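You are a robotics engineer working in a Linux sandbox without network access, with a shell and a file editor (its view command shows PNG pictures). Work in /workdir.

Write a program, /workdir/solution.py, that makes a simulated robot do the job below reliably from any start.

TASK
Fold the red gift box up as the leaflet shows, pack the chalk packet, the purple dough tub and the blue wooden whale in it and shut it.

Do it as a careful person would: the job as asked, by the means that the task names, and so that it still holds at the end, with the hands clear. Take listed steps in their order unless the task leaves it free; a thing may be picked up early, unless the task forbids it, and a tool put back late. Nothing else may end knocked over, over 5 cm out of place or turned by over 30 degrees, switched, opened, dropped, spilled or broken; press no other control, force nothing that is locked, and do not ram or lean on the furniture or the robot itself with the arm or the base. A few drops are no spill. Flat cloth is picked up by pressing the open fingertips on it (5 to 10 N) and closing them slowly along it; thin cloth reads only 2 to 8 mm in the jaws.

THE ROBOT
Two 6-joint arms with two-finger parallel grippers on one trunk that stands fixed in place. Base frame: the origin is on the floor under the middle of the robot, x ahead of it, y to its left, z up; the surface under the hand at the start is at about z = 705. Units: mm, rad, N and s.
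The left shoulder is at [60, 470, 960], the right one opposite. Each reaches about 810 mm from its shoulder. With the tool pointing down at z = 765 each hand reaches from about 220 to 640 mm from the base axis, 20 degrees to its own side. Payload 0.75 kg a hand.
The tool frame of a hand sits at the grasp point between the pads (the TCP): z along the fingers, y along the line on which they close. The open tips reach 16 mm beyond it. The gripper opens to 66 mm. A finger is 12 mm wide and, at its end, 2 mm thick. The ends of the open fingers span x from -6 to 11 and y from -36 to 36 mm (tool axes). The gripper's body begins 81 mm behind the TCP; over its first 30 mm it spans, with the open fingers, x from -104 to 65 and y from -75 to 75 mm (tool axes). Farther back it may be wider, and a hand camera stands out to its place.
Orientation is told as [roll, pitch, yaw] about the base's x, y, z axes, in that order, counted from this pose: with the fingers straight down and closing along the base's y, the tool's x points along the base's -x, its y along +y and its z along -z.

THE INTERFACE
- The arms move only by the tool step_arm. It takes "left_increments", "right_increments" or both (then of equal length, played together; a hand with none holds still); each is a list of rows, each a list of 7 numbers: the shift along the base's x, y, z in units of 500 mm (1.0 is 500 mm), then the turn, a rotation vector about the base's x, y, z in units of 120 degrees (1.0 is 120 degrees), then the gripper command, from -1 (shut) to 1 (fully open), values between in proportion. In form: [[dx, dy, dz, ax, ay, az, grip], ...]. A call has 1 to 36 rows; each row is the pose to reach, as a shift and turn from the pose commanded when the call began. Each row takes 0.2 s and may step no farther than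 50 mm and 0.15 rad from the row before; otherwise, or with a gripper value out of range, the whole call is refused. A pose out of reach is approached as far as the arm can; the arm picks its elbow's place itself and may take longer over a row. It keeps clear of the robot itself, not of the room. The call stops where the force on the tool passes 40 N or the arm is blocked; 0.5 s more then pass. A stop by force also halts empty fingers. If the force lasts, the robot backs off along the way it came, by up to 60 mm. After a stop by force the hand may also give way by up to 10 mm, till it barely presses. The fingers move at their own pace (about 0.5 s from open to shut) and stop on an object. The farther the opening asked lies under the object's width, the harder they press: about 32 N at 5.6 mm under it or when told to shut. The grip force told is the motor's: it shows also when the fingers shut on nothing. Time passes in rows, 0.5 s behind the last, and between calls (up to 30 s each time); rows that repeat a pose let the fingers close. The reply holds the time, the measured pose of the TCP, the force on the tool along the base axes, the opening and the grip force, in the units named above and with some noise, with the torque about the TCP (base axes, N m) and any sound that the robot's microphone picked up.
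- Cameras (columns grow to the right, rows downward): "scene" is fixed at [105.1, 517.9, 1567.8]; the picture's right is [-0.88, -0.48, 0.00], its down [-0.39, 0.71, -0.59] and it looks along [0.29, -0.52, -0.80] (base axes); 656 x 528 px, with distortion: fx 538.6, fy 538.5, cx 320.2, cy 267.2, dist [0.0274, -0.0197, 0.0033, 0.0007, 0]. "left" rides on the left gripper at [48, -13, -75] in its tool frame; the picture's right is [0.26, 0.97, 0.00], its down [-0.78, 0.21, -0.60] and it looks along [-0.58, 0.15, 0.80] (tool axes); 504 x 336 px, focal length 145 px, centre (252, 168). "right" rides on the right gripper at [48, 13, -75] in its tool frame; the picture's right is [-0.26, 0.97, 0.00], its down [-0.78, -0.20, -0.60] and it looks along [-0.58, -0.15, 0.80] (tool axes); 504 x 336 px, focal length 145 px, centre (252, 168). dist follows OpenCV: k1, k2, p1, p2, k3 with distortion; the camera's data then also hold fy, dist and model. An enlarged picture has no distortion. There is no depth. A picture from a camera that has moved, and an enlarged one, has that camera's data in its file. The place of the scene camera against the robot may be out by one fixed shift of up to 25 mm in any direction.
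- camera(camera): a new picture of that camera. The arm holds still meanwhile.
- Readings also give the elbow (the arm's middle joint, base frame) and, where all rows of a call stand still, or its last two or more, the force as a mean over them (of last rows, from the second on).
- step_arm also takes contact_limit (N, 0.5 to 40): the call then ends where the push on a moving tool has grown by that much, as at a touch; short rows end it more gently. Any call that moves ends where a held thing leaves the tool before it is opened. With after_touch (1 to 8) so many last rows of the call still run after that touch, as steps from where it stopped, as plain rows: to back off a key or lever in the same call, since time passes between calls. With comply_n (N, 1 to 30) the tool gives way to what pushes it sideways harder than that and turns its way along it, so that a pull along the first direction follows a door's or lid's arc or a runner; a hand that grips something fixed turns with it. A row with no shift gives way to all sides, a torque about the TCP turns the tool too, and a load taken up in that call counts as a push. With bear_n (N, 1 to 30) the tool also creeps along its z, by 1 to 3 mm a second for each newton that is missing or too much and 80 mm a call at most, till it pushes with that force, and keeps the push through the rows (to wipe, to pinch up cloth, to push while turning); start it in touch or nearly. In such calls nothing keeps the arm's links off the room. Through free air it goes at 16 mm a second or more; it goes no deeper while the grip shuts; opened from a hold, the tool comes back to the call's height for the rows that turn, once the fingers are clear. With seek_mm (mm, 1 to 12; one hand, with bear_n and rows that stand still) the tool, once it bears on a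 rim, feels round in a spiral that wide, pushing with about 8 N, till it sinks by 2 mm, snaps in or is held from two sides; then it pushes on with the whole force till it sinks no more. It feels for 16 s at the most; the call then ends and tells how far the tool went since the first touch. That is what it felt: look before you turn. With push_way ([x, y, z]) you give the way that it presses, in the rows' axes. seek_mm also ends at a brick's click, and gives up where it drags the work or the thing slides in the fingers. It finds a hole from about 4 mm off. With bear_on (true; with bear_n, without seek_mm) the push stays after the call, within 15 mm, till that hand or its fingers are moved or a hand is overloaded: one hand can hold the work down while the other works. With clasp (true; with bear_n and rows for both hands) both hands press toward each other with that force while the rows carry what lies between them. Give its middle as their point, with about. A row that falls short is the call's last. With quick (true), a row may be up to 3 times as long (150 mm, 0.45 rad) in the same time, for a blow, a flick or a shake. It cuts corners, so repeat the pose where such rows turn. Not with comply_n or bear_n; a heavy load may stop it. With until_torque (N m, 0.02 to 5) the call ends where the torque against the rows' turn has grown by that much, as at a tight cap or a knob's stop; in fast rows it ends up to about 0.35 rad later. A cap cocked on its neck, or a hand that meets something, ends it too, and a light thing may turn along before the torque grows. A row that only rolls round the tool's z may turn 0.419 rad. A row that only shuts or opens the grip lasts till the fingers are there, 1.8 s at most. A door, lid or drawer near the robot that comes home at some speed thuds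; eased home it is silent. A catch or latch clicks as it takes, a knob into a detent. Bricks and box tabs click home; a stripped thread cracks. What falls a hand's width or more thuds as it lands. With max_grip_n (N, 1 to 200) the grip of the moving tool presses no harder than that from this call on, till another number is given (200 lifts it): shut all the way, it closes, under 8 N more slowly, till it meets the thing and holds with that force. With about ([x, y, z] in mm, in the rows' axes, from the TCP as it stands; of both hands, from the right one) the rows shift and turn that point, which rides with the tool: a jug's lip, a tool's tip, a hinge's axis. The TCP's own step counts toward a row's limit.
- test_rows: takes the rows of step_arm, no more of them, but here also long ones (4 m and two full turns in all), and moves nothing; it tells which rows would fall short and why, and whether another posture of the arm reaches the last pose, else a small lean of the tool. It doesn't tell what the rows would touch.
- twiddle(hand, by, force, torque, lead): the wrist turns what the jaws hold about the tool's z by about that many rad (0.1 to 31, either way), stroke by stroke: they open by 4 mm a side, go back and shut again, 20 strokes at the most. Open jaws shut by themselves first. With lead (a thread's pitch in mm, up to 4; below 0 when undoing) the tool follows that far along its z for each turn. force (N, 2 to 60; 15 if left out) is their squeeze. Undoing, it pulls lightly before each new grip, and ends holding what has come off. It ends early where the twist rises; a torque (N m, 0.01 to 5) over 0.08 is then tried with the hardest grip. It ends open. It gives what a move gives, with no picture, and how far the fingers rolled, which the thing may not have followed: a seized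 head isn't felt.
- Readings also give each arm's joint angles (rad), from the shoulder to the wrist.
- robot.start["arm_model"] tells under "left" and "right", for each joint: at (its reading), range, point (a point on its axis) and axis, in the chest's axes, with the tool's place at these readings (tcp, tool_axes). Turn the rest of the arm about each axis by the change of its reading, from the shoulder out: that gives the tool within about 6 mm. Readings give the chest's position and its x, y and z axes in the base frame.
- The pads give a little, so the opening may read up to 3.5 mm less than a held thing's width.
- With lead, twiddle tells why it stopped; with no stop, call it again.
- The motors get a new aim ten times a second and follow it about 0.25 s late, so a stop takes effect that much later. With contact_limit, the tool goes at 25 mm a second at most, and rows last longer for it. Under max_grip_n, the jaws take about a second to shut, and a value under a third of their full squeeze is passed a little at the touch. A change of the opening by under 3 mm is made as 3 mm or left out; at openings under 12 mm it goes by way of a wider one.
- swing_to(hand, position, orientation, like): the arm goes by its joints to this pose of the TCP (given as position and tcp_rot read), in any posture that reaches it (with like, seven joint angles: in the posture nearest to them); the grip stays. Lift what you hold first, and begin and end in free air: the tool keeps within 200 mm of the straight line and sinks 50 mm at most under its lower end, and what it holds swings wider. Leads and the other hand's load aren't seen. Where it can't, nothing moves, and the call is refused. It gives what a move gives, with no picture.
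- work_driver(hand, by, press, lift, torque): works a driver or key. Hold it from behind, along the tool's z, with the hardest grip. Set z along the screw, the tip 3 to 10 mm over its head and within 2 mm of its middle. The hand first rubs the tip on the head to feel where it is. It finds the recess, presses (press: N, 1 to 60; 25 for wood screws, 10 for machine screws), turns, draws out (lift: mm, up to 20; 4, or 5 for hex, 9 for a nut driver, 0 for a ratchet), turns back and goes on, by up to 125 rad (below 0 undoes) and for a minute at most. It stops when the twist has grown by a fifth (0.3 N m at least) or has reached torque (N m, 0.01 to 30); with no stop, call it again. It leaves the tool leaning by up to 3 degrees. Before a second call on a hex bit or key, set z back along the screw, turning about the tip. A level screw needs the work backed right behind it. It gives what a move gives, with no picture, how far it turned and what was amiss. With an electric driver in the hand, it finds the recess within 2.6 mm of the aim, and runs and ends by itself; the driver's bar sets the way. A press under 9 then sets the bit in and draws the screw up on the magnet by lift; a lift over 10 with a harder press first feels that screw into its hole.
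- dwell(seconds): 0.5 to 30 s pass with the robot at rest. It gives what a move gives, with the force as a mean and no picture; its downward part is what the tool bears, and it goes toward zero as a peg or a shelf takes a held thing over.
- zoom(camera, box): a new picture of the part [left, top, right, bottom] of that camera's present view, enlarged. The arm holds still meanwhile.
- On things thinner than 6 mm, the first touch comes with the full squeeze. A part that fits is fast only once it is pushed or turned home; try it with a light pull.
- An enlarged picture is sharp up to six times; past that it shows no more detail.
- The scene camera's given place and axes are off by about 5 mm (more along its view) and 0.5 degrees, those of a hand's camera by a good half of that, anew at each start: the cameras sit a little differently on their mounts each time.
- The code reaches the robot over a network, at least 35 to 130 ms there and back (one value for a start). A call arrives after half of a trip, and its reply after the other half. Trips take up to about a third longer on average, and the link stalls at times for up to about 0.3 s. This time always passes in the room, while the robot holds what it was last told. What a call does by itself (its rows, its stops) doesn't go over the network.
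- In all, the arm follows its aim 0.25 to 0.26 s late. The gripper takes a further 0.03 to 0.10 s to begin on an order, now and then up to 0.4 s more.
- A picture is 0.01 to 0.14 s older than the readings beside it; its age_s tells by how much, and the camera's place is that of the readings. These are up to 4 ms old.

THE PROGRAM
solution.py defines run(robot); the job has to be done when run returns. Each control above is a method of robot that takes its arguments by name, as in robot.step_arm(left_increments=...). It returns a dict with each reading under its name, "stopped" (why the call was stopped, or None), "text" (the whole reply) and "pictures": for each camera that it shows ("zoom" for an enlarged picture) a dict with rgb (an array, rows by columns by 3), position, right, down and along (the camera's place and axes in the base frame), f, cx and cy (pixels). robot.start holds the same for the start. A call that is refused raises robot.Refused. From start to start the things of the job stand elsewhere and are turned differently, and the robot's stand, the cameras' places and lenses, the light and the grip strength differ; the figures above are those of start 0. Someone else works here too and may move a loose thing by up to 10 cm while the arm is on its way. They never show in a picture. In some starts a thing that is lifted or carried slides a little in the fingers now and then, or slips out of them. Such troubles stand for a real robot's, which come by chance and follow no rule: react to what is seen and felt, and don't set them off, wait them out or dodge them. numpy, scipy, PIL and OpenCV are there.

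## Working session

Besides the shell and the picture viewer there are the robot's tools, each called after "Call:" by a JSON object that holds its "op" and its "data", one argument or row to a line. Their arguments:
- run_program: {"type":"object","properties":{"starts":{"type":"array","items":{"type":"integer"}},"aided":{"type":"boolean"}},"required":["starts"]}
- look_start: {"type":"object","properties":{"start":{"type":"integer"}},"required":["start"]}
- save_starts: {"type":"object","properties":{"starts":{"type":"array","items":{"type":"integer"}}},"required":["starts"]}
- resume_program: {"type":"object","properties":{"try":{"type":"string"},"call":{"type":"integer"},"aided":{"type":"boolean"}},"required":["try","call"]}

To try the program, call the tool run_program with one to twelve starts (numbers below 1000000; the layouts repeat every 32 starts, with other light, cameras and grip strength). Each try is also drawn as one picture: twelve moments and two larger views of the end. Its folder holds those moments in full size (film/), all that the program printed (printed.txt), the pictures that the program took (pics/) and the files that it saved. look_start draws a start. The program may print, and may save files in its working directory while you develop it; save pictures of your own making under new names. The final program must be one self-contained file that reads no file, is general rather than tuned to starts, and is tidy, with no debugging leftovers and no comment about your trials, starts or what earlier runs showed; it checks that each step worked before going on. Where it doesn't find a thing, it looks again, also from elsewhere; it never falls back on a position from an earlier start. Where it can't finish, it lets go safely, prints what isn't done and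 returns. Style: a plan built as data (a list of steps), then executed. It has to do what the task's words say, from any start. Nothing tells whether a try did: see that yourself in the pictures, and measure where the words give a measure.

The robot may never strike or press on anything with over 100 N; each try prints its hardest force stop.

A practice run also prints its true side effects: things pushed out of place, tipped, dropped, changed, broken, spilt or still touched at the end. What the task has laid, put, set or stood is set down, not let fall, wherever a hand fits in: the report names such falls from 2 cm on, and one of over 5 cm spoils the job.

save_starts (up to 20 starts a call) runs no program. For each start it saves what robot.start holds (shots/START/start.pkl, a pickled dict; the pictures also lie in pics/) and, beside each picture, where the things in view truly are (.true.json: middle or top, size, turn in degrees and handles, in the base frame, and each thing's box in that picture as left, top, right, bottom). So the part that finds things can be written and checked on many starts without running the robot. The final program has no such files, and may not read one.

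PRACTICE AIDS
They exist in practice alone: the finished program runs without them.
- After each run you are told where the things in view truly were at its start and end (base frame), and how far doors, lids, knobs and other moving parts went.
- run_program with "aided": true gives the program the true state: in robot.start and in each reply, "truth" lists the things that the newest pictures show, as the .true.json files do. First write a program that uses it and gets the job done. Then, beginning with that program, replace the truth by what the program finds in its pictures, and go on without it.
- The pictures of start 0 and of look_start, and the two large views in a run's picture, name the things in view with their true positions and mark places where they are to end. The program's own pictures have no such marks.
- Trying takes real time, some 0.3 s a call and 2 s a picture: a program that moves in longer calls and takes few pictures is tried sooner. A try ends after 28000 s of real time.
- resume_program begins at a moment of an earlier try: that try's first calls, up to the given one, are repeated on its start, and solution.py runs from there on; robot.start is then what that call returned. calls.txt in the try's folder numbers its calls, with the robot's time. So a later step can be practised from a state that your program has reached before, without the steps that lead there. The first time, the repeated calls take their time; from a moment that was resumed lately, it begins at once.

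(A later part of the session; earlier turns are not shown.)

```bash
cd /workdir; sed -n '/shut the lid/,$p' runs/162_start378/log.txt | cut -c1-260 | head -150
```

```text
== mark 1085 21 shut the lid t2169
 try (0, -30) ease 1.2
  l 1090 0.90  436,128/21 [7 0 2] wt=85/92 iw=95/87 
   sh 1093 l[  2 230 113] F[-1  1  1] bw=42 l=8 lf=70 llw=95 rlw=94 ls=92 rs=90 lbe=88 rbe=95 @430,128 y22 t0 
   sh 1094 l[ -1  72 154] F[-2  2  2] bw=83 l=13 lf=70 llw=95 rlw=94 ls=92 rs=90 lbe=88 rbe=95 @430,128 y22 t0 
   sh 1095 l[ -1 -12 112] F[-2  3  2] bw=90 l=56 lf=70 llw=95 rlw=94 ls=92 rs=90 lbe=88 rbe=95 @431,127 y22 t0 
   sh 1096 r[  3 -90 135] F[-1 -2  1] bw=90 l=56 lf=70 llw=95 rlw=94 ls=92 rs=90 lbe=88 rbe=95 @431,126 y22 t0 
   sh 1097 l[ -1 -11 112] F[-2  2  1] r[  7 -67 114] F[-1 -4  1] bw=90 l=56 lf=84 llw=95 rlw=94 ls=92 rs=90 lbe=88 rbe=95 @431,126 y22 t0 
   sh 1098 l[ -2 -15 105] F[-2  2  2] r[  8 -67 100] F[-2 -4  3] bw=90 l=62 lf=90 llw=95 rlw=94 ls=92 rs=90 lbe=88 rbe=95 @431,126 y22 t0 
   sh 1099 l[ -3 -19  96] F[-3  2  2] r[ 10 -68  86] F[ 0 -3  3] bw=87 l=71 lf=92 llw=95 rlw=94 ls=92 rs=90 lbe=88 rbe=95 @431,128 y22 t0 
   sh 1100 l[ -2 -25  88] F[-3  1  2] r[ 11 -69  75] F[-2 -4  2] bw=86 l=77 lf=91 llw=95 rlw=94 ls=92 rs=90 lbe=88 rbe=95 @430,130 y22 t0 
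   sh 1101 l[ -2 -32  89] F[-7  9 13] r[ 13 -72  70] F[ 0 -6  3] bw=90 l=73 lf=96 llw=95 rlw=94 ls=92 rs=90 lbe=88 rbe=95 @430,131 y22 t0 
   sh 1102 l[ -2 -32  89] F[-8  8 16] r[  7 -73  68] F[ 3  3 -2] bw=90 l=73 lf=96 llw=95 rlw=94 ls=92 rs=90 lbe=88 rbe=95 @433,129 y22 t0 
   sh 1103 r[   4 -106  150] F[ 3  2 -1] bw=90 l=73 lf=96 llw=95 rlw=94 ls=92 rs=90 lbe=88 rbe=95 @434,128 y21 t0 
   sh 1104 l[ -2 -32  89] F[0 0 4] bw=90 l=73 lf=96 llw=95 rlw=94 ls=92 rs=90 lbe=88 rbe=95 @439,121 y22 t0 STOP row 8 (left hand): 
 told 5 0.34 bw=48 fw=90 iw=85 lbe=88 llw=95 ls=92 l=40 lf=71 rbe=90 rlw=94 wt=94 @439,121,706 y22 t0
 inspect 1115 0.28 0.22 0.25 0.28 0.12 0.34 False bw=48 fw=90 iw=85 lbe=88 llw=95 ls=92 l=40 lf=71 rbe=90 rlw=94 wt=94 @439,121,706 y22 t0
  S 1119 0.96  437,114/20 [-1 -6  0] wt=85/94 bw=48/48 l=40/40 lf=71/71 
 try (0, -30) ease 1.2
  l 1124 0.90  445,121/21 [7 0 2] wt=85/94 iw=95/85 
   sh 1129 l[ -2 137 145] F[0 0 1] bw=48 l=40 lf=71 llw=95 rlw=94 ls=92 rs=90 lbe=88 rbe=90 @439,122 y22 t0 
   sh 1130 l[ -5 -11 111] F[-2  2  1] bw=84 l=65 lf=71 llw=95 rlw=95 ls=92 rs=91 lbe=88 rbe=92 @442,121 y22 t0 
   sh 1131 l[ -5 -11 111] F[-1  1  1] bw=84 l=65 lf=71 llw=95 rlw=95 ls=92 rs=91 lbe=88 rbe=92 @442,121 y22 t0 
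   sh 1132 r[  2 -89 137] F[-4 -2  1] bw=84 l=65 lf=71 llw=95 rlw=95 ls=92 rs=91 lbe=88 rbe=92 @442,121 y22 t0 
   sh 1133 l[ -5 -12 111] F[-1  1  2] r[  3 -64 110] F[-2 -3  1] bw=84 l=65 lf=80 llw=95 rlw=95 ls=92 rs=91 lbe=88 rbe=92 @442,121 y22 t0 
   sh 1134 l[ -5 -17 103] F[-3  2  2] r[  3 -65  96] F[-3 -4  2] bw=85 l=70 lf=85 llw=95 rlw=95 ls=92 rs=91 lbe=88 rbe=90 @442,122 y22 t0 
   sh 1135 l[ -6 -23  96] F[-3  2  2] r[  4 -69  83] F[-2 -4  3] bw=85 l=74 lf=86 llw=95 rlw=94 ls=92 rs=91 lbe=90 rbe=90 @442,126 y22 t0 
   sh 1136 l[ -7 -32  90] F[-5  5  7] r[  7 -73  74] F[-1 -4  2] bw=89 l=74 lf=90 llw=95 rlw=94 ls=92 rs=91 lbe=90 rbe=90 @441,129 y22 t0 
   sh 1137 l[ -7 -34  90] F[-9 10 16] r[  9 -75  70] F[-1 -6  3] bw=90 l=72 lf=92 llw=95 rlw=94 ls=92 rs=91 lbe=90 rbe=90 @442,128 y22 t0 
   sh 1138 l[ -7 -33  90] F[-9  9 20] r[  4 -75  67] F[ 4  0 -2] bw=90 l=72 lf=92 llw=95 rlw=94 ls=92 rs=91 lbe=90 rbe=90 @446,125 y22 t0 
   sh 1139 r[  -3 -106  147] F[ 2  3 -2] bw=90 l=72 lf=92 llw=95 rlw=94 ls=92 rs=91 lbe=90 rbe=90 @447,124 y22 t0 
   sh 1140 l[ -7 -34  90] F[ 0 -1  0] bw=90 l=72 lf=71 llw=95 rlw=94 ls=92 rs=91 lbe=90 rbe=90 @450,119 y23 t0 STOP row 7 (left hand): 
 told 0 0.38 bw=49 fw=90 iw=84 lbe=88 llw=95 ls=92 l=41 lf=71 rbe=91 rlw=94 wt=95 @450,119,707 y23 t0
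 inspect 1151 0.38 0.26 0.25 0.27 0.29 0.32 False bw=49 fw=90 iw=84 lbe=88 llw=95 ls=92 l=41 lf=71 rbe=91 rlw=94 wt=95 @450,119,707 y23 t0
  S 1155 0.94  448,112/21 [-2 -6  1] wt=85/95 bw=49/49 l=41/41 lf=74/71 
 try (0, -30) ease 1.1
  l 1160 0.88  458,120/21 [8 2 1] wt=85/95 iw=95/84 lf=74/71 
   sh 1167 l[  0 132 146] F[ 1 -1  1] bw=49 l=41 lf=71 llw=95 rlw=94 ls=92 rs=91 lbe=88 rbe=91 @450,120 y23 t0 
   sh 1168 l[ -6 -11 108] F[-2  2  2] bw=88 l=61 lf=71 llw=91 rlw=92 ls=92 rs=91 lbe=90 rbe=96 @455,120 y21 t0 
   sh 1169 r[  6 -89 139] F[-3 -2  0] bw=88 l=61 lf=71 llw=91 rlw=92 ls=92 rs=92 lbe=90 rbe=95 @455,120 y21 t0 
   sh 1170 l[ -5 -12 111] F[ 1 -2 -2] r[  5 -64 113] F[-3 -3  2] bw=84 l=65 lf=76 llw=91 rlw=92 ls=92 rs=92 lbe=90 rbe=94 @455,120 y21 t0 
   sh 1171 l[ -6 -16 103] F[-2  2  2] r[  6 -64  97] F[-3 -5  2] bw=84 l=70 lf=85 llw=91 rlw=92 ls=92 rs=92 lbe=89 rbe=94 @455,122 y22 t0 
   sh 1172 l[ -6 -24  93] F[-2  3  2] r[  8 -68  85] F[-2 -4  3] bw=86 l=75 lf=85 llw=91 rlw=92 ls=91 rs=92 lbe=90 rbe=94 @454,126 y21 t0 
   sh 1173 l[ -6 -33  90] F[-4  5  9] r[ 10 -70  78] F[-4 -7  5] bw=86 l=77 lf=82 llw=91 rlw=92 ls=91 rs=92 lbe=90 rbe=94 @453,131 y22 t0 
   sh 1174 l[ -6 -37  91] F[-9 10 19] r[ 11 -75  74] F[ 0 -4  4] bw=90 l=72 lf=88 llw=91 rlw=92 ls=91 rs=92 lbe=90 rbe=94 @454,131 y22 t0 
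   sh 1175 l[ -6 -37  91] F[-3  3  5] r[  6 -76  71] F[1 0 0] bw=90 l=72 lf=87 llw=91 rlw=92 ls=91 rs=92 lbe=90 rbe=94 @458,128 y22 t0 STOP row 6 (left hand): 
   sh 1177 r[  -3 -110  140] F[ 3  3 -2] bw=90 l=72 lf=71 llw=91 rlw=92 ls=91 rs=92 lbe=90 rbe=94 @458,128 y22 t0 
   sh 1178 l[-11 -36  63] F[-5  5  9] bw=90 l=87 lf=25 llw=91 rlw=92 ls=91 rs=92 lbe=90 rbe=94 @458,127 y22 t0 
   sh 1179 l[-17 -17 169] F[0 0 0] bw=71 l=57 lf=51 llw=91 rlw=92 ls=91 rs=92 lbe=89 rbe=94 @458,127 y21 t0 
   sh 1180 r[  -5 -110  230] F[ 1  0 -1] bw=71 l=57 lf=52 llw=91 rlw=92 ls=91 rs=92 lbe=89 rbe=94 @458,127 y21 t0 
   sh 1181 r[  -5 -110  232] F[ 0  0 -1] bw=70 l=57 lf=52 llw=91 rlw=92 ls=91 rs=92 lbe=89 rbe=94 @458,127 y21 t0 
 told 5 0.38 bw=51 fw=90 iw=85 lbe=88 llw=91 ls=91 l=49 lf=53 rbe=90 rlw=92 wt=94 @458,127,706 y21 t0
 inspect 1188 0.37 0.26 0.28 0.26 0.28 0.38 False bw=51 fw=90 iw=85 lbe=88 llw=91 ls=91 l=49 lf=53 rbe=90 rlw=92 wt=94 @458,127,706 y21 t0
  S 1192 0.92  459,119/20 [ 1 -7 -2] wt=85/94 iw=95/85 bw=49/51 l=50/49 lf=59/53 
 try (0, -30) ease 0.9
  l 1197 0.93  464,127/20 [7 1 2] wt=85/94 iw=95/85 lf=59/53 
   sh 1201 l[  0 112 148] F[ 1 -1  0] bw=51 l=49 lf=53 llw=91 rlw=92 ls=91 rs=91 lbe=88 rbe=90 @458,127 y21 t0 
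   sh 1202 l[  3  27 145] F[-12  15  28] bw=67 l=58 lf=53 llw=88 rlw=92 ls=90 rs=91 lbe=88 rbe=90 @491,97 y22 t0 
  call 1203 step_arm row 1 passed its limit at 40 N  
   sh 1203 r[  6 -85  42] F[1 1 0] bw=68 l=58 lf=53 llw=87 rlw=90 ls=90 rs=91 lbe=88 rbe=90 @491,97 y22 t0 STOP row 1 (left hand): 
   sh 1205 l[  1  28 143] F[2 0 0] r[ -6 -22 127] F[-2 -4  1] bw=68 l=57 lf=54 llw=87 rlw=90 ls=90 rs=91 lbe=98 rbe=95 @490,98 y22 t0 
   sh 1206 l[  2  26 144] F[-3  6  5] r[ -6 -20 112] F[-2 -5  1] bw=68 l=58 lf=67 llw=87 rlw=90 ls=90 rs=91 lbe=94 rbe=96 @493,97 y21 t0 
   sh 1207 l[  2  24 142] F[-6  5 12] r[ -6 -17  97] F[-2 -6  0] bw=70 l=58 lf=82 llw=87 rlw=90 ls=90 rs=91 lbe=97 rbe=96 @497,95 y20 t0 
   sh 1208 l[  2  21 141] F[-8  7 17] r[ -6 -14  87] F[-2 -6  2] bw=71 l=57 lf=94 llw=87 rlw=89 ls=90 rs=91 lbe=99 rbe=96 @499,93 y19 t0 
   sh 1209 l[  2  16 139] F[-5  5 19] r[ -6 -17  80] F[-2 -7 -1] bw=73 l=58 lf=98 llw=90 rlw=90 ls=91 rs=91 lbe=101 rbe=96 @499,93 y19 t0 
   sh 1210 l[  2  14 133] F[-2  2 16] r[ -8 -23  76] F[ 4 -1 -6] bw=75 l=58 lf=96 llw=90 rlw=91 ls=92 rs=92 lbe=102 rbe=96 @499,93 y19 t0 
   sh 1211 r[-13 -59 159] F[ 4  2 -2] bw=78 l=58 lf=26 llw=90 rlw=91 ls=92 rs=92 lbe=102 rbe=102 @499,93 y19 t0 
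   sh 1212 l[  1  16 116] F[0 0 0] bw=80 l=58 lf=20 llw=91 rlw=92 ls=92 rs=92 lbe=102 rbe=102 @500,93 y19 t0 STOP row 7 (left hand): 
 told 0 0.69 bw=52 fw=90 iw=85 lbe=88 llw=91 ls=92 l=50 lf=44 rbe=95 rlw=92 wt=94 @500,92,706 y19 t0
 inspect 1223 0.69 0.20 0.22 0.38 0.36 0.47 False bw=52 fw=90 iw=85 lbe=88 llw=91 ls=92 l=50 lf=44 rbe=95 rlw=92 wt=94 @500,92,706 y19 t0
  S 1226 0.97  496,85/17 [-3 -7  4] wt=85/94 bw=55/52 l=46/50 lf=70/44 
FAILED it has not worked in several tries
bw=52 lbe=88 llw=91 ls=92 l=50 lf=44 rbe=95 rlw=92 rs=92 wt=94 @500,92,706 y19 t0
 MISHAP 1226 None g66.0,66.0
```

```bash
cd /workdir; cat src/k_shut.py; cat x_shut.py
```

```text
# ---------------------------------------------------------------- shutting

def lid_bends(wall, lid, flap):
    return {'back wall': wall, 'lid': lid, 'lid flap': flap}


class Shut(Step):
    """The left hand swings the lid over and presses it home; the right one steadies the box and then steers the flap into it."""

    name, variants, moving = 'shut the lid', list(product((0, 180), (0, 30, -30))), offspring('lid')
    # The bends of the back wall and the lid, and the lean of the left hand.
    OVER = [(60, 12, 62), (75, 14, 62), (88, 17, 58), (89, 40, 50), (89, 58, 45)]
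    HOME = [(88, 85, 36), (89, 89, 30), (90, 91, 28)]
    # The right fingertip's e and h from the front crease, and its lean.
    STEADY, RISE = [(22, 70, 42), (20, 42, 42), (CARD + 3, 42, 42)], [(26, 55, 45), (30, 135, 55), (14, 135, 55)]
    # The left hand's course as above, with the right fingertip's e and h.
    STEER = [(89, 58, 45, 14, 135), (89, 58, 45, -10, 110), (88, 64, 45, -14, 96), (87, 70, 45, -17, 82),
             (87, 75, 45, -20, 72), (87, 79, 43, -21, 68), (87, 82, 42, -12, 68)]
    # The bends when shut and when more and more ajar, and when the lid has sprung back.
    STATES = [lid_bends(*bends) for bends in ((88, 92, 88), (86, 82, 92), (85, 73, 85), (82, 64, 75), (78, 57, 75), (70, 45, 75))]
    SPRUNG = [lid_bends(50, lid, 72) for lid in range(5, 60, 5)]

    def __init__(self):
        self.misses, self.shut = 0, False

    def on_lid(self, box, flip, wall, lid, lean):
        back = box.section('back wall')
        axes = tool(heading(back.out) + flip, heading(back.out), lean)
        return back.point(*lid_point(wall, lid, 105)) - (TIP + 2) * axes[:, 2], axes, 40

    def in_front(self, box, slant, e, h, lean=55):
        front = box.section('front wall')
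        axes = tool(heading(front.out) + slant + 180, heading(front.out) + slant, lean)
        return front.point(e, h) - TIP * axes[:, 2], axes, 0

    def swing_over(self, box, flip):
        """The left hand's way from behind the lid, as it stands, till the wings are in the box."""
        wall, lid = box.bends['back wall'], box.bends['lid']
        ahead = [at for at in self.OVER[:-1] if sum(at[:2]) > wall + lid] + self.OVER[-1:]
        first = self.on_lid(box, flip, wall, lid, ahead[0][2])
        clear = (25 + 40 * max(0, cosd(wall + lid))) * box.axes[:, 1] + 25 * max(0, -cosd(wall + lid)) * Z
        return [shifted(first, clear), first, *[self.on_lid(box, flip, *at) for at in ahead]]

    def tracks(self, job, variant):
        flip, slant = variant
        return {job.left: self.swing_over(job.box, flip) + [self.on_lid(job.box, flip, *self.HOME[-1])],
                job.right: [self.in_front(job.box, slant, *at) for at in self.STEADY + self.RISE + [self.STEER[-2][3:]]]}

    def done(self, job):
        return self.shut

    def steer_in(self, job, flip, slant):
        """Swing the lid over and steer the flap behind the front wall. False if something was in the way."""
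        left, right = job.left, job.right
        behind, over = partial(self.on_lid, job.box, flip), self.swing_over(job.box, flip)
        job.park(left)
        job.look_before(right, self.in_front(job.box, slant, *self.STEADY[-1]))
        in_front = partial(self.in_front, job.box, slant)
        right.fly(*[in_front(*at) for at in self.STEADY], within=1.5)
        job.approach(left, over[0])
        left.move(*over[1:], (None,), step=5)
        right.move(*[in_front(*at) for at in self.RISE], step=8)
        stops = 0       # a single one may come from the joints' friction
        for rows in np.array_split(between_rows(self.STEER, 6) - (0, 0, 0, 3 * self.misses, 0), 6):
            stops += stops < 2 and bool(play_together({left: [behind(*row[:3]) for row in rows],
                                                       right: [in_front(*row[3:]) for row in rows]}, contact_limit=16))
        right.move(in_front(20, 85), in_front(28, 150), step=8)
        self.misses += 1
        return stops < 2

    def press_home(self, job, poses):
        """Creases that are held lose some of their spring, so the lid is held only if it has gone home."""
        job.left.move(*poses, (None,), (None,), step=2, contact_limit=12)
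        if job.left.pose()[0][2] < poses[-1][0][2] + 8:
            for _ in range(3):
                job.session.call('dwell', seconds=30)

    def perform(self, job, variant):
        left, home = job.left, [self.on_lid(job.box, variant[0], *at) for at in self.HOME]
        ajar = job.box.bends['back wall'] + job.box.bends['lid'] > 162      # with the flap in the box
        if ajar:
            job.approach(left, raised(home[0], 45))
        if ajar or self.steer_in(job, *variant):
            self.press_home(job, home)
        left.move(raised(shifted(left.goal, 20 * job.box.axes[:, 1]), 110), step=8)
        job.park(job.right)
        self.inspect(job)

    def inspect(self, job):
        """See from the side, by its outline, how far the lid stands open."""
        middle = job.box.at(0, 0, 60)
        slants = [(job.box.yaw + side, lean) for lean in (45, 35) for side in (180, 0, -135, -45, -90, 135, 45)]
        job.look_at(job.left, middle, (0, 90, 180, -90), 320, slants)
        box, cam = job.box, job.left.view(middle + block((-150, 150), (-150, 150), -60, 90))
        bends, share = job.tell_apart(cam, self.STATES, 4)
        if share <= 0.85:
            job.box = box
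            job.expect(min(self.STATES + self.SPRUNG, key=lambda bends: misfit(box.bent(bends), cam)), 8)
        self.shut = job.surveyed = bends is self.STATES[0] and share > 0.85

_sp0=Shut.perform
def _sp(s,j,v):
    base=Session.call
    def call(ss,name,**kw):
        r=base(ss,name,**kw)
        if name=='step_arm' and 'box' in DEV['truth'] and fingertips(j.left.pose())[2]<880:
            T=DEV['truth'];tb=truebox();o=[]
            for h in(j.left,j.right):
                if h.name+'_increments' in kw: o.append('%s%s F%s'%(h.name[0],tb.local(fingertips(h.pose())).round().astype(int),np.round(h.reading('ft_force')).astype(int)))
            st=r['stopped'] and 'STOP '+re.sub(r'stopped in |the force.*|the push.*','',r['stopped'])[:30]
            log('   sh',DEV['calls'],*o,' '.join('%s=%.0f'%(short(k),T[k]['now']) for k in('back wall','lid','lid flap','left lid wing','right lid wing','left side','right side','left back ear','right back ear') if k in T),'@%d,%d y%d t%d'%(*T['box']['centre'][:2],T['box']['yaw'],T['box']['tilt']),st or '')
            if st: base(ss,'camera',camera='scene')
        return r
    Session.call=call
    try: _sp0(s,j,v)
    finally: Session.call=base
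Shut.perform=_sp
```

```bash
cd /workdir; sed -n '/raise/,/shut the lid/p' runs/162_start378/log.txt | cut -c1-220 | tail -70; ls runs/162_start378/pics | tail -30
```

```text
902_zoom.json
902_zoom.png
907_left.json
907_left.png
920_zoom.json
920_zoom.png
925_zoom.json
925_zoom.png
929_zoom.json
929_zoom.png
932_zoom.json
932_zoom.png
949_zoom.json
949_zoom.png
953_zoom.json
953_zoom.png
958_zoom.json
958_zoom.png
965_zoom.json
965_zoom.png
972_zoom.json
972_zoom.png
977_zoom.json
977_zoom.png
982_zoom.json
982_zoom.png
988_zoom.json
988_zoom.png
991_zoom.json
991_zoom.png
```

```bash
cd /workdir; cat src/j_pack.py; cat src/c_box.py
```

```text
# ---------------------------------------------------------------- packing

PRESENTS = CHALK, TUB, WHALE


def about_z(degrees):
    return Rotation.from_euler('z', np.reshape(degrees, (-1, 1)), degrees=True).as_matrix().reshape(*np.shape(degrees), 3, 3)


def grasps_of(present):
    """Poses of the hand on a present, in the present's own axes, and how awkward each of them is."""
    poses, costs = [], []
    for flip, lean, roll in product((0, 180), (0, 18, -18, 35, -35), (0, 8, -8)):
        axes = turn(Z, flip) @ turn(Y, lean) @ turn(X, roll) @ DOWN
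        height = 6 + 4 * abs(sind(lean)) + present.width / 2 * abs(sind(roll))
        poses.append(((present.grip_at, 0, height) - TIP * axes[:, 2], axes))
        costs.append(max(lean / 150, -lean / 90) + abs(roll) / 20)      # leaning back lays the camera low
    return *stacked(poses), np.array(costs)


def holding(spots, p, r):
    """The poses of a hand with the grasp (p, r) on a present at spots (x, y, z, yaw)."""
    turns = about_z(spots[..., 3])
    return spots[..., :3] + (turns @ p[..., None])[..., 0], turns @ r


def way_between(source, target, height):
    """Spots from a source up to a height, across, and down to a target."""
    change = target - source
    change[..., 3] = wrap(change[..., 3])
    way = source[..., None, :] + change[..., None, :] * np.array([0, 0, 0.25, 0.5, 0.75, 1, 1])[:, None]
    way[..., 1:-1, 2] = TABLE + height
    return way


class Pack(Step):
    """Put a present in its place in the box; if no hand reaches both, the right hand first sets it down for the left."""

    tries, GRIP, OVER_TRAY, OVER_WALL = 6, 9, 46, 68

    def __init__(self, present, slot, yaw):
        self.present, self.slot, self.yaw = present, slot, yaw
        self.name, self.misses = f'pack the {present.name}', 0

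    def slots(self, box):
        return np.array([(*box.at(*self.slot, CARD), box.yaw + self.yaw + half) for half in (0, 180)])

    def poses(self, box, flip):
        p, r, _ = grasps_of(self.present)
        pose = holding(self.slots(box)[int(flip > 0)], p[0], r[0])
        return [raised(pose, self.OVER_WALL), pose]

    def eases(self, job, places, which):
        """The lid must not stand between the box and the tray, and a spot that both hands reach should stay free."""
        points, eases = self.free_spots(job)
        free = job.box.distance(places.seen_from(points[:12] + 30 * Z, which)) > 80
        return np.minimum(super().eases(job, places, which),
                          np.minimum(0.9 + 2 * cosd(places.all[which, 2]), np.max(free * eases[:12], 1, initial=0.1)))

    def beyond(self, job):
        """How far the present lies outside the part of the floor that the lid's flaps leave free."""
        corners = job.box.local(self.present.corners(*job.places[self.present.name]))[:, :2]
        return np.maximum((-79, -61) - corners, corners - (79, 74)).max()

    def done(self, job):
        return self.beyond(job) <= 0

    def will_do(self, job):
        return self.beyond(job) < 10

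    def rate(self, job, hand, sources, targets, height):
        """How easily a hand takes the present from each source to each target with each grasp."""
        p, r, costs = grasps_of(self.present)
        p, r = holding(way_between(sources[:, None, None], targets[:, None], height), p[:, None], r[:, None])
        fingers = on_hand(FINGERS - np.sign(FINGERS) * Y * (OPEN - self.present.width - 8) / 2, p, r)
        body = on_hand(BODY, p, r)
        gaps = [job.room.clearance(body) / 25, job.box.distance(body) / 12, 0.4 + job.box.distance(fingers) / 12]
        gaps += [0.3 + other.distance(fingers, *job.places[other.name]) / 15 for other in PRESENTS if other is not self.present]
        return np.min([np.minimum(hand.arm.margins(p, r) / 0.2, 1), *[gap.min((-1, -2)) for gap in gaps]], 0) - costs * (1 + self.misses)

    def free_spots(self, job):
        """Spots on the table or in the tray where only the box may be in the way, and how easily both hands reach them."""
        room, points = job.room, level_grid(np.array([400, 0, TABLE]), 200, 20).reshape(-1, 3)
        free = room.in_tray(points, -52) | (room.clearance(points + 15 * Z) > 50) & (points[:, 0] > room.front + 50)
        for other in PRESENTS:
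            free &= (other is self.present) | (other.distance(points, *job.places[other.name]) > 55)
        points = points[free]
        eases = (720 - np.hypot(points[:, 0] - job.left.arm.shoulder[0], np.abs(points[:, 1]) + job.left.arm.shoulder[1])) / 60
        return points[np.argsort(-eases)], -np.sort(-eases)

    def halfway_spots(self, job):
        points = self.free_spots(job)[0]
        points = points[job.box.distance(points + 30 * Z) > 70]
        return np.array([(*job.on_ground(point), yaw) for point in points[:12:2] for yaw in range(0, 360, 30)])

    def choose(self, job):
        """The hand, grasp, source and target of the next carry, and its height."""
        place, yaw = job.places[self.present.name]
        sources = np.array([(*place, yaw + more) for more in (range(0, 180, 30) if self.present is TUB else (0,))])
        slots, spots = self.slots(job.box), self.halfway_spots(job)
        options = [(hand, slots, self.OVER_WALL, self.rate(job, hand, sources, slots, self.OVER_WALL)) for hand in (job.left, job.right)]
        if max(option[3].max() for option in options) < 0.5 and len(spots):
            onward = self.rate(job, job.left, spots, slots, self.OVER_WALL).max((1, 2))[:, None]
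            first = self.rate(job, job.right, sources, spots, self.OVER_TRAY)
            options.append((job.right, spots, self.OVER_TRAY, 0.8 * np.minimum(first, onward) + 0.1 * (first + onward) - 0.15))
        hand, targets, height, eases = max(options, key=lambda option: option[3].max())
        source, target, grasp = np.unravel_index(eases.argmax(), eases.shape)
        if eases.max() < -0.7:
            raise Failed('it lies where no hand can take it')
        return hand, [part[grasp] for part in grasps_of(self.present)[:2]], sources[source], targets[target], height

    def pick(self, job, hand, grasp, spot):
        """Close in on the present by sight and grip it. Gives the spot where it was."""
        present = self.present
        job.make_way_for(hand)
        job.approach(hand, hand.arm.pulled_in(raised(holding(spot, *grasp), 110)))
        for _ in range(2):
            seen = present.find(hand.view(spot[:3] + block((-75, 75), (-75, 75), 0, 20)), spot[:3], 24)
            turned = seen and (seen[1] - spot[3] + present.symmetry / 2) % present.symmetry - present.symmetry / 2
            if not seen or abs(turned) > 30:
                raise Failed(f'the {present.name} is not where it was')
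            spot = np.r_[seen[0], spot[3] + turned * (present is not TUB)]
            hand.fly(raised(holding(spot, *grasp), 38), within=1.5)
        if hand.move(holding(spot, *grasp), step=4, contact_limit=16) and hand.pose()[0][2] > holding(spot, *grasp)[0][2] + 6:
            raise Failed('the hand met something on its way down')
        hand.grip(self.GRIP)
        if abs(hand.gap - present.width) > 8:
            raise Failed(f'the hand has missed the {present.name}')
        return spot

    def perform(self, job, variant):
        present = self.present
        job.find(present)
        if self.done(job):
            return
        hand, grasp, source, target, height = self.choose(job)
        self.misses += 1        # each miss makes it shun awkward grasps more
        way = list(zip(*holding(way_between(self.pick(job, hand, grasp, source), target, height), *grasp)))
        stopped = hand.move(*way[1:-1], (None,), step=14, swivel=0.07, carrying=True) or \
            hand.move(raised(way[-1], 14), step=6, carrying=True)
        job.places[present.name] = job.on_ground(fingertips(hand.pose())), target[3]
        if stopped or hand.gap < present.width - 10:
            raise Failed(f'the {present.name} has not come along')
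        self.misses -= 1
        hand.move(raised(way[-1], -2), step=1.5, contact_limit=9)
        hand.move(jaws(hand.pose(), hand.gap + 9), (None,), (None,))
        hand.move(raised(hand.goal, 75), step=12)
        job.find(present)
        job.park(job.right)
# ---------------------------------------------------------------- the box

CARD = 3.0      # thickness


def box_panels():
    """name: (parent, a point of its crease, direction away from the crease, outline), on the flat blank.

    The origin is the middle of the floor and y points toward the lid."""
    def both(half):
        return half + [(-x, y) for x, y in half[::-1]]

    panels = {
        'floor': (None, (0, 0), (1, 0), both([(91.5, -76.6), (91.5, 76.6)])),
        'front wall': ('floor', (0, -76.6), (0, -1), both([(93.5, -127.7), (93.5, -76.6)])),
        'wall top': ('front wall', (0, -127.7), (0, -1), both([(89, -134.5), (89, -127.7)])),
        'inner wall': ('wall top', (0, -134.5), (0, -1),
                       both([(33, -185), (35, -188), (65, -188), (67, -185), (86, -185), (89, -134.5)])),
        'back wall': ('floor', (0, 76.6), (0, 1), both([(93.5, 76.6), (93.5, 127.6)])),
        'lid': ('back wall', (0, 127.6), (0, 1), both([(87.2, 127.6), (87.2, 270.7)])),
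        'lid flap': ('lid', (0, 270.7), (0, 1), both([(82, 270.7), (70.5, 314)])),
    }
    for side, s in (('right', 1), ('left', -1)):
        def placed(outline, t=1):
            return [(s * x, t * y) for x, y in outline][::s * t]

        panels[f'{side} side'] = ('floor', (91.5 * s, 0), (s, 0),
                                  placed([(91.5, -73.2), (143, -73.2), (143, 73.2), (91.5, 73.2)]))
        for end, t in (('front', -1), ('back', 1)):
            panels[f'{side} {end} ear'] = (f'{side} side', (118 * s, 73.2 * t), (0, t),
                                           placed([(95, 73.2), (141, 73.2), (141, 113.5), (131, 133), (95, 133)], t))
        panels[f'{side} lid wing'] = ('lid', (87.2 * s, 212), (s, 0),
                                      placed([(87.2, 135), (100, 142), (112, 153), (130, 182), (130, 248), (87.2, 264)]))
    return {name: (parent, np.array([*at, CARD / 2]), np.array([*out, 0.0]), np.array(outline, float))
            for name, (parent, at, out, outline) in panels.items()}


PANELS = box_panels()
HULLS = {name: cv2.convexHull(panel[3].astype('f4'))[:, 0].astype(float) for name, panel in PANELS.items()}


def offspring(name):
    """A panel and all that hang on it."""
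    return [name] + [n for child, panel in PANELS.items() if panel[0] == name for n in offspring(child)]


class Box:
    """Where the box stands and how far each crease is bent (degrees)."""

    def __init__(self, origin, axes, bends=None):
        self.origin, self.axes = np.array(origin, float), axes
        self.bends = dict.fromkeys(PANELS, 0.0) | (bends or {})

    def frames(self):
        """For each panel, the turn and shift that take it from the flat blank to the room."""
        frames = {None: (self.axes, self.origin)}
        for name, (parent, at, out, _) in PANELS.items():
            r, t = frames[parent]
            bend = turn((out[1], -out[0], 0), self.bends[name])
            frames[name] = (r @ bend, t + r @ (at - bend @ at))
        return frames

    @property
    def yaw(self):
        return heading(self.axes[:, 0])

    def placed(self, x, y, yaw):
        return Box((x, y, TABLE), turn(Z, yaw), self.bends)

    def bent(self, bends):
        return Box(self.origin, self.axes, self.bends | bends)

    def corners(self, names=PANELS):
        """The corners of each of these panels."""
        frames = self.frames()
        return [np.c_[HULLS[name], np.full(len(HULLS[name]), CARD / 2)] @ frames[name][0].T + frames[name][1]
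                for name in names]

    @property
    def top(self):
        return np.vstack(self.corners())[:, 2].max()

    def distance(self, points, but=()):
        """How far the points are from the nearest card, but for some panels."""
        nearest, frames = np.inf, self.frames()
        for name in PANELS.keys() - but:
            (r, t), hull = frames[name], HULLS[name]
            flat = (points - t) @ r
            beside = np.linalg.norm(flat[..., :2] - np.clip(flat[..., :2], hull.min(0), hull.max(0)), axis=-1)
            nearest = np.minimum(nearest, np.hypot(beside, flat[..., 2] - CARD / 2))
        return nearest

    def at(self, x, y, z=0.0):
        return self.origin + self.axes @ (x, y, z)

    def local(self, points):
        return (points - self.origin) @ self.axes

    def holds(self, point):
        return (np.abs(self.local(point)[:2]) < (90, 75)).all()

    def section(self, name, flip=1, along=0.0):
        """The plane across a crease whose parent panel lies flat."""
        _, at, out, _ = PANELS[name]
        return Section(self.at(*at[:2]) + along * self.axes @ np.cross(Z, out), self.axes @ out, self.axes[:, 2], flip)


class Section:
    """A plane across a crease: e points outward from the crease, h up from the table.

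    The jaws close in this plane; roll lifts the outer finger above the inner one."""

    def __init__(self, origin, out, up, flip):
        self.origin, self.out, self.up, self.flip = origin, out, up, flip

    def point(self, e, h):
        return self.origin + e * self.out + h * self.up

    def pose(self, e, h, roll, gap, finger=-1):
        """The pose with the tip of the inner finger (-1), the outer one (1) or their middle (0) at (e, h)."""
        across = self.out * cosd(roll) + self.up * sind(roll)
        z = self.out * sind(roll) - self.up * cosd(roll)
        y = across * self.flip
        return self.point(e, h) - finger * across * gap / 2 - TIP * z, np.stack([np.cross(y, z), y, z], 1), gap

    def local(self, p):
        return np.array([(p - self.origin) @ self.out, (p - self.origin) @ self.up])

    def inner_tip(self, hand):
        """Where the inner finger of a hand has got to: e, h and the roll."""
        p, r = hand.pose()
        across = self.flip * r[:, 1]
        return *self.local(fingertips((p, r)) - across * hand.gap / 2), math.degrees(math.asin(across @ self.up))

    def outer_tip(self, hand):
        e, h, roll = self.inner_tip(hand)
        return e + hand.gap * cosd(roll), h + hand.gap * sind(roll)
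```

```bash
cd /workdir; grep -n "mark\|MISHAP\|FAILED" runs/162_start378/log.txt | tail -30; sed -n '/mark .* 18 /,/shut the lid/p' runs/162_start378/log.txt | cut -c1-250; ls runs/162_start378/ ; ls runs/162_start378/pics | sort -n | tail -50 | grep png | tr '\n' ' '; tail -20 runs/162_start378/printed.txt
```

```text
7:== mark 71 0 fold the left side t108
25:== mark 160 1 fold the right side t313
39:== mark 219 2 fold the left front ear t461
47:== mark 256 3 fold the right front ear t519
51:== mark 274 4 fold the left back ear t546
55:== mark 290 5 fold the right back ear t573
59:== mark 309 6 fold the inner wall t603
76:== mark 404 7 fold the wall top t771
95:== mark 511 8 fold the front wall t1003
103:== mark 550 9 fold the left side t1110
110:== mark 585 10 fold the right side t1164
111:== mark 585 11 roll the front wall over the ears and click it home t1164
120:== mark 622 12 fold the left lid wing t1238
129:== mark 666 13 fold the right lid wing t1351
142:== mark 726 14 fold the lid flap t1481
149:== mark 763 15 fold the left back ear t1557
153:== mark 781 16 fold the right back ear t1614
157:== mark 798 17 fold the back wall t1670
166:== mark 840 18 pack the chalk packet t1770
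179: MISHAP 908 the chalk packet is not where it was g66.0,65.6
186:== mark 947 19 pack the purple dough tub t1939
197:== mark 1019 20 pack the blue wooden whale t2062
208:== mark 1085 21 shut the lid t2169
279:FAILED it has not worked in several tries
281: MISHAP 1226 None g66.0,66.0
== mark 840 18 pack the chalk packet t1770
 move [352. 235. 170.] [432. 115. 380.] 12
  l 844 0.90  349,237/169 [ 0 -4 -2] wt=85/92 iw=95/87 
  S 857 0.89  429,121/21 [ 0 -7 -2] wt=85/92 
 try 1 ease 1.9
  f 862 cp 110 (array([ 484., -217.]), 94) (array([-8., -3., 10.]), -85, 0)
 carry right lean 0 roll 0 [ 484. -217.  710.   94.] [300.   0. 705.   0.]
  f 886 cp 110 (array([299.,  -2.]), 0) (array([-8.,  2., 10.]), -180, 0)
  S 890 0.93  429,122/21 [ 0 -6 -1] wt=85/92 
 try 1 ease 1.9
  f 895 cp 110 (array([299.,  -2.]), 0) (array([-8.,  2., 10.]), -180, 0)
 carry left lean 0 roll 0 [299.  -2. 705.   0.] [398. 110. 708. 111.]
  f 908 cp 24 None (array([281.,  58., 715.]), -179, 0)
 MISHAP 908 the chalk packet is not where it was g66.0,65.6
  S 913 0.94  429,121/21 [ 0 -6 -1] wt=85/92 
 try 1 ease 1.9
  f 918 cp 110 (array([290.,  57.]), 0) (array([-9.,  1., 10.]), -179, 0)
 carry left lean 0 roll 0 [290.  57. 705.   0.] [398. 109. 708. 111.]
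  f 944 cp 110 (array([400., 109.]), 112) (array([ 1.,  7., 10.]), -68, 0)
  S 947 0.93  429,121/21 [ 0 -7 -1] wt=85/92 ls=97/92 
== mark 947 19 pack the purple dough tub t1939
 try 1 ease 2.0
  f 952 pdt 110 (array([ 398., -228.]), 0) (array([-8., -2., 15.]), -90, 0)
 carry right lean 0 roll 0 [ 398. -228.  710.    0.] [300.   0. 705. 180.]
  f 980 pdt 110 (array([291.,  -4.]), 0) (array([ 6.,  6., 15.]), 90, 0)
  S 984 0.93  429,121/21 [ 0 -6 -1] wt=85/92 ls=98/92 
 try 1 ease 2.0
  f 989 pdt 110 (array([306.,  -0.]), 0) (array([-9.,  2., 15.]), 90, 0)
 carry left lean 0 roll 0 [306.  -0. 705. 120.] [447. 170. 708. 291.]
  f 1016 pdt 110 (array([452., 171.]), 0) (array([-1.,  5., 15.]), -95, 0)
  S 1019 0.94  429,121/21 [ 0 -7 -1] wt=85/92 ls=97/92 
== mark 1019 20 pack the blue wooden whale t2062
 try -1 ease 1.3
  f 1024 bww 110 (array([ 315., -213.]), 262) (array([-8., -2., 10.]), -98, 0)
 carry right lean 0 roll 0 [ 315. -213.  710.  262.] [300.   0. 705.  60.]
  f 1049 bww 110 (array([302.,   2.]), 57) (array([-9.,  3., 10.]), 58, 0)
  S 1054 0.94  429,121/21 [ 0 -7 -1] wt=85/92 ls=98/92 
 try -1 ease 1.3
  f 1058 bww 110 (array([287.,  -2.]), 57) (array([ 6.,  7., 10.]), 58, 0)
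 carry left lean 0 roll 0 [287.  -2. 705.  57.] [467. 115. 708.  21.]
  f 1082 bww 110 (array([465., 115.]), 20) (array([ 3.,  8., 10.]), 23, 0)
  S 1085 0.93  429,121/21 [ 0 -7 -1] wt=85/92 ls=98/92 
== mark 1085 21 shut the lid t2169
calls.txt
film
film.png
log.txt
looks
pics
printed.txt
solution.py
st
1097_zoom.png 1115_zoom.png 1120_zoom.png 1124_zoom.png 1129_zoom.png 1133_zoom.png 1148_zoom.png 1151_zoom.png 1156_right.png 1172_scene.png 1182_zoom.png 1186_zoom.png 1191_right.png 1208_scene.png 1218_zoom.png 1222_zoom.png 1227_right.png 1243_scene.png 1255_zoom.png 1259_zoom.png 1264_right.png 1271_scene.png 1280_scene.png 1290_zoom.png 1293_zoom.png Trying again to pack the chalk packet, since the chalk packet is not where it was.
```

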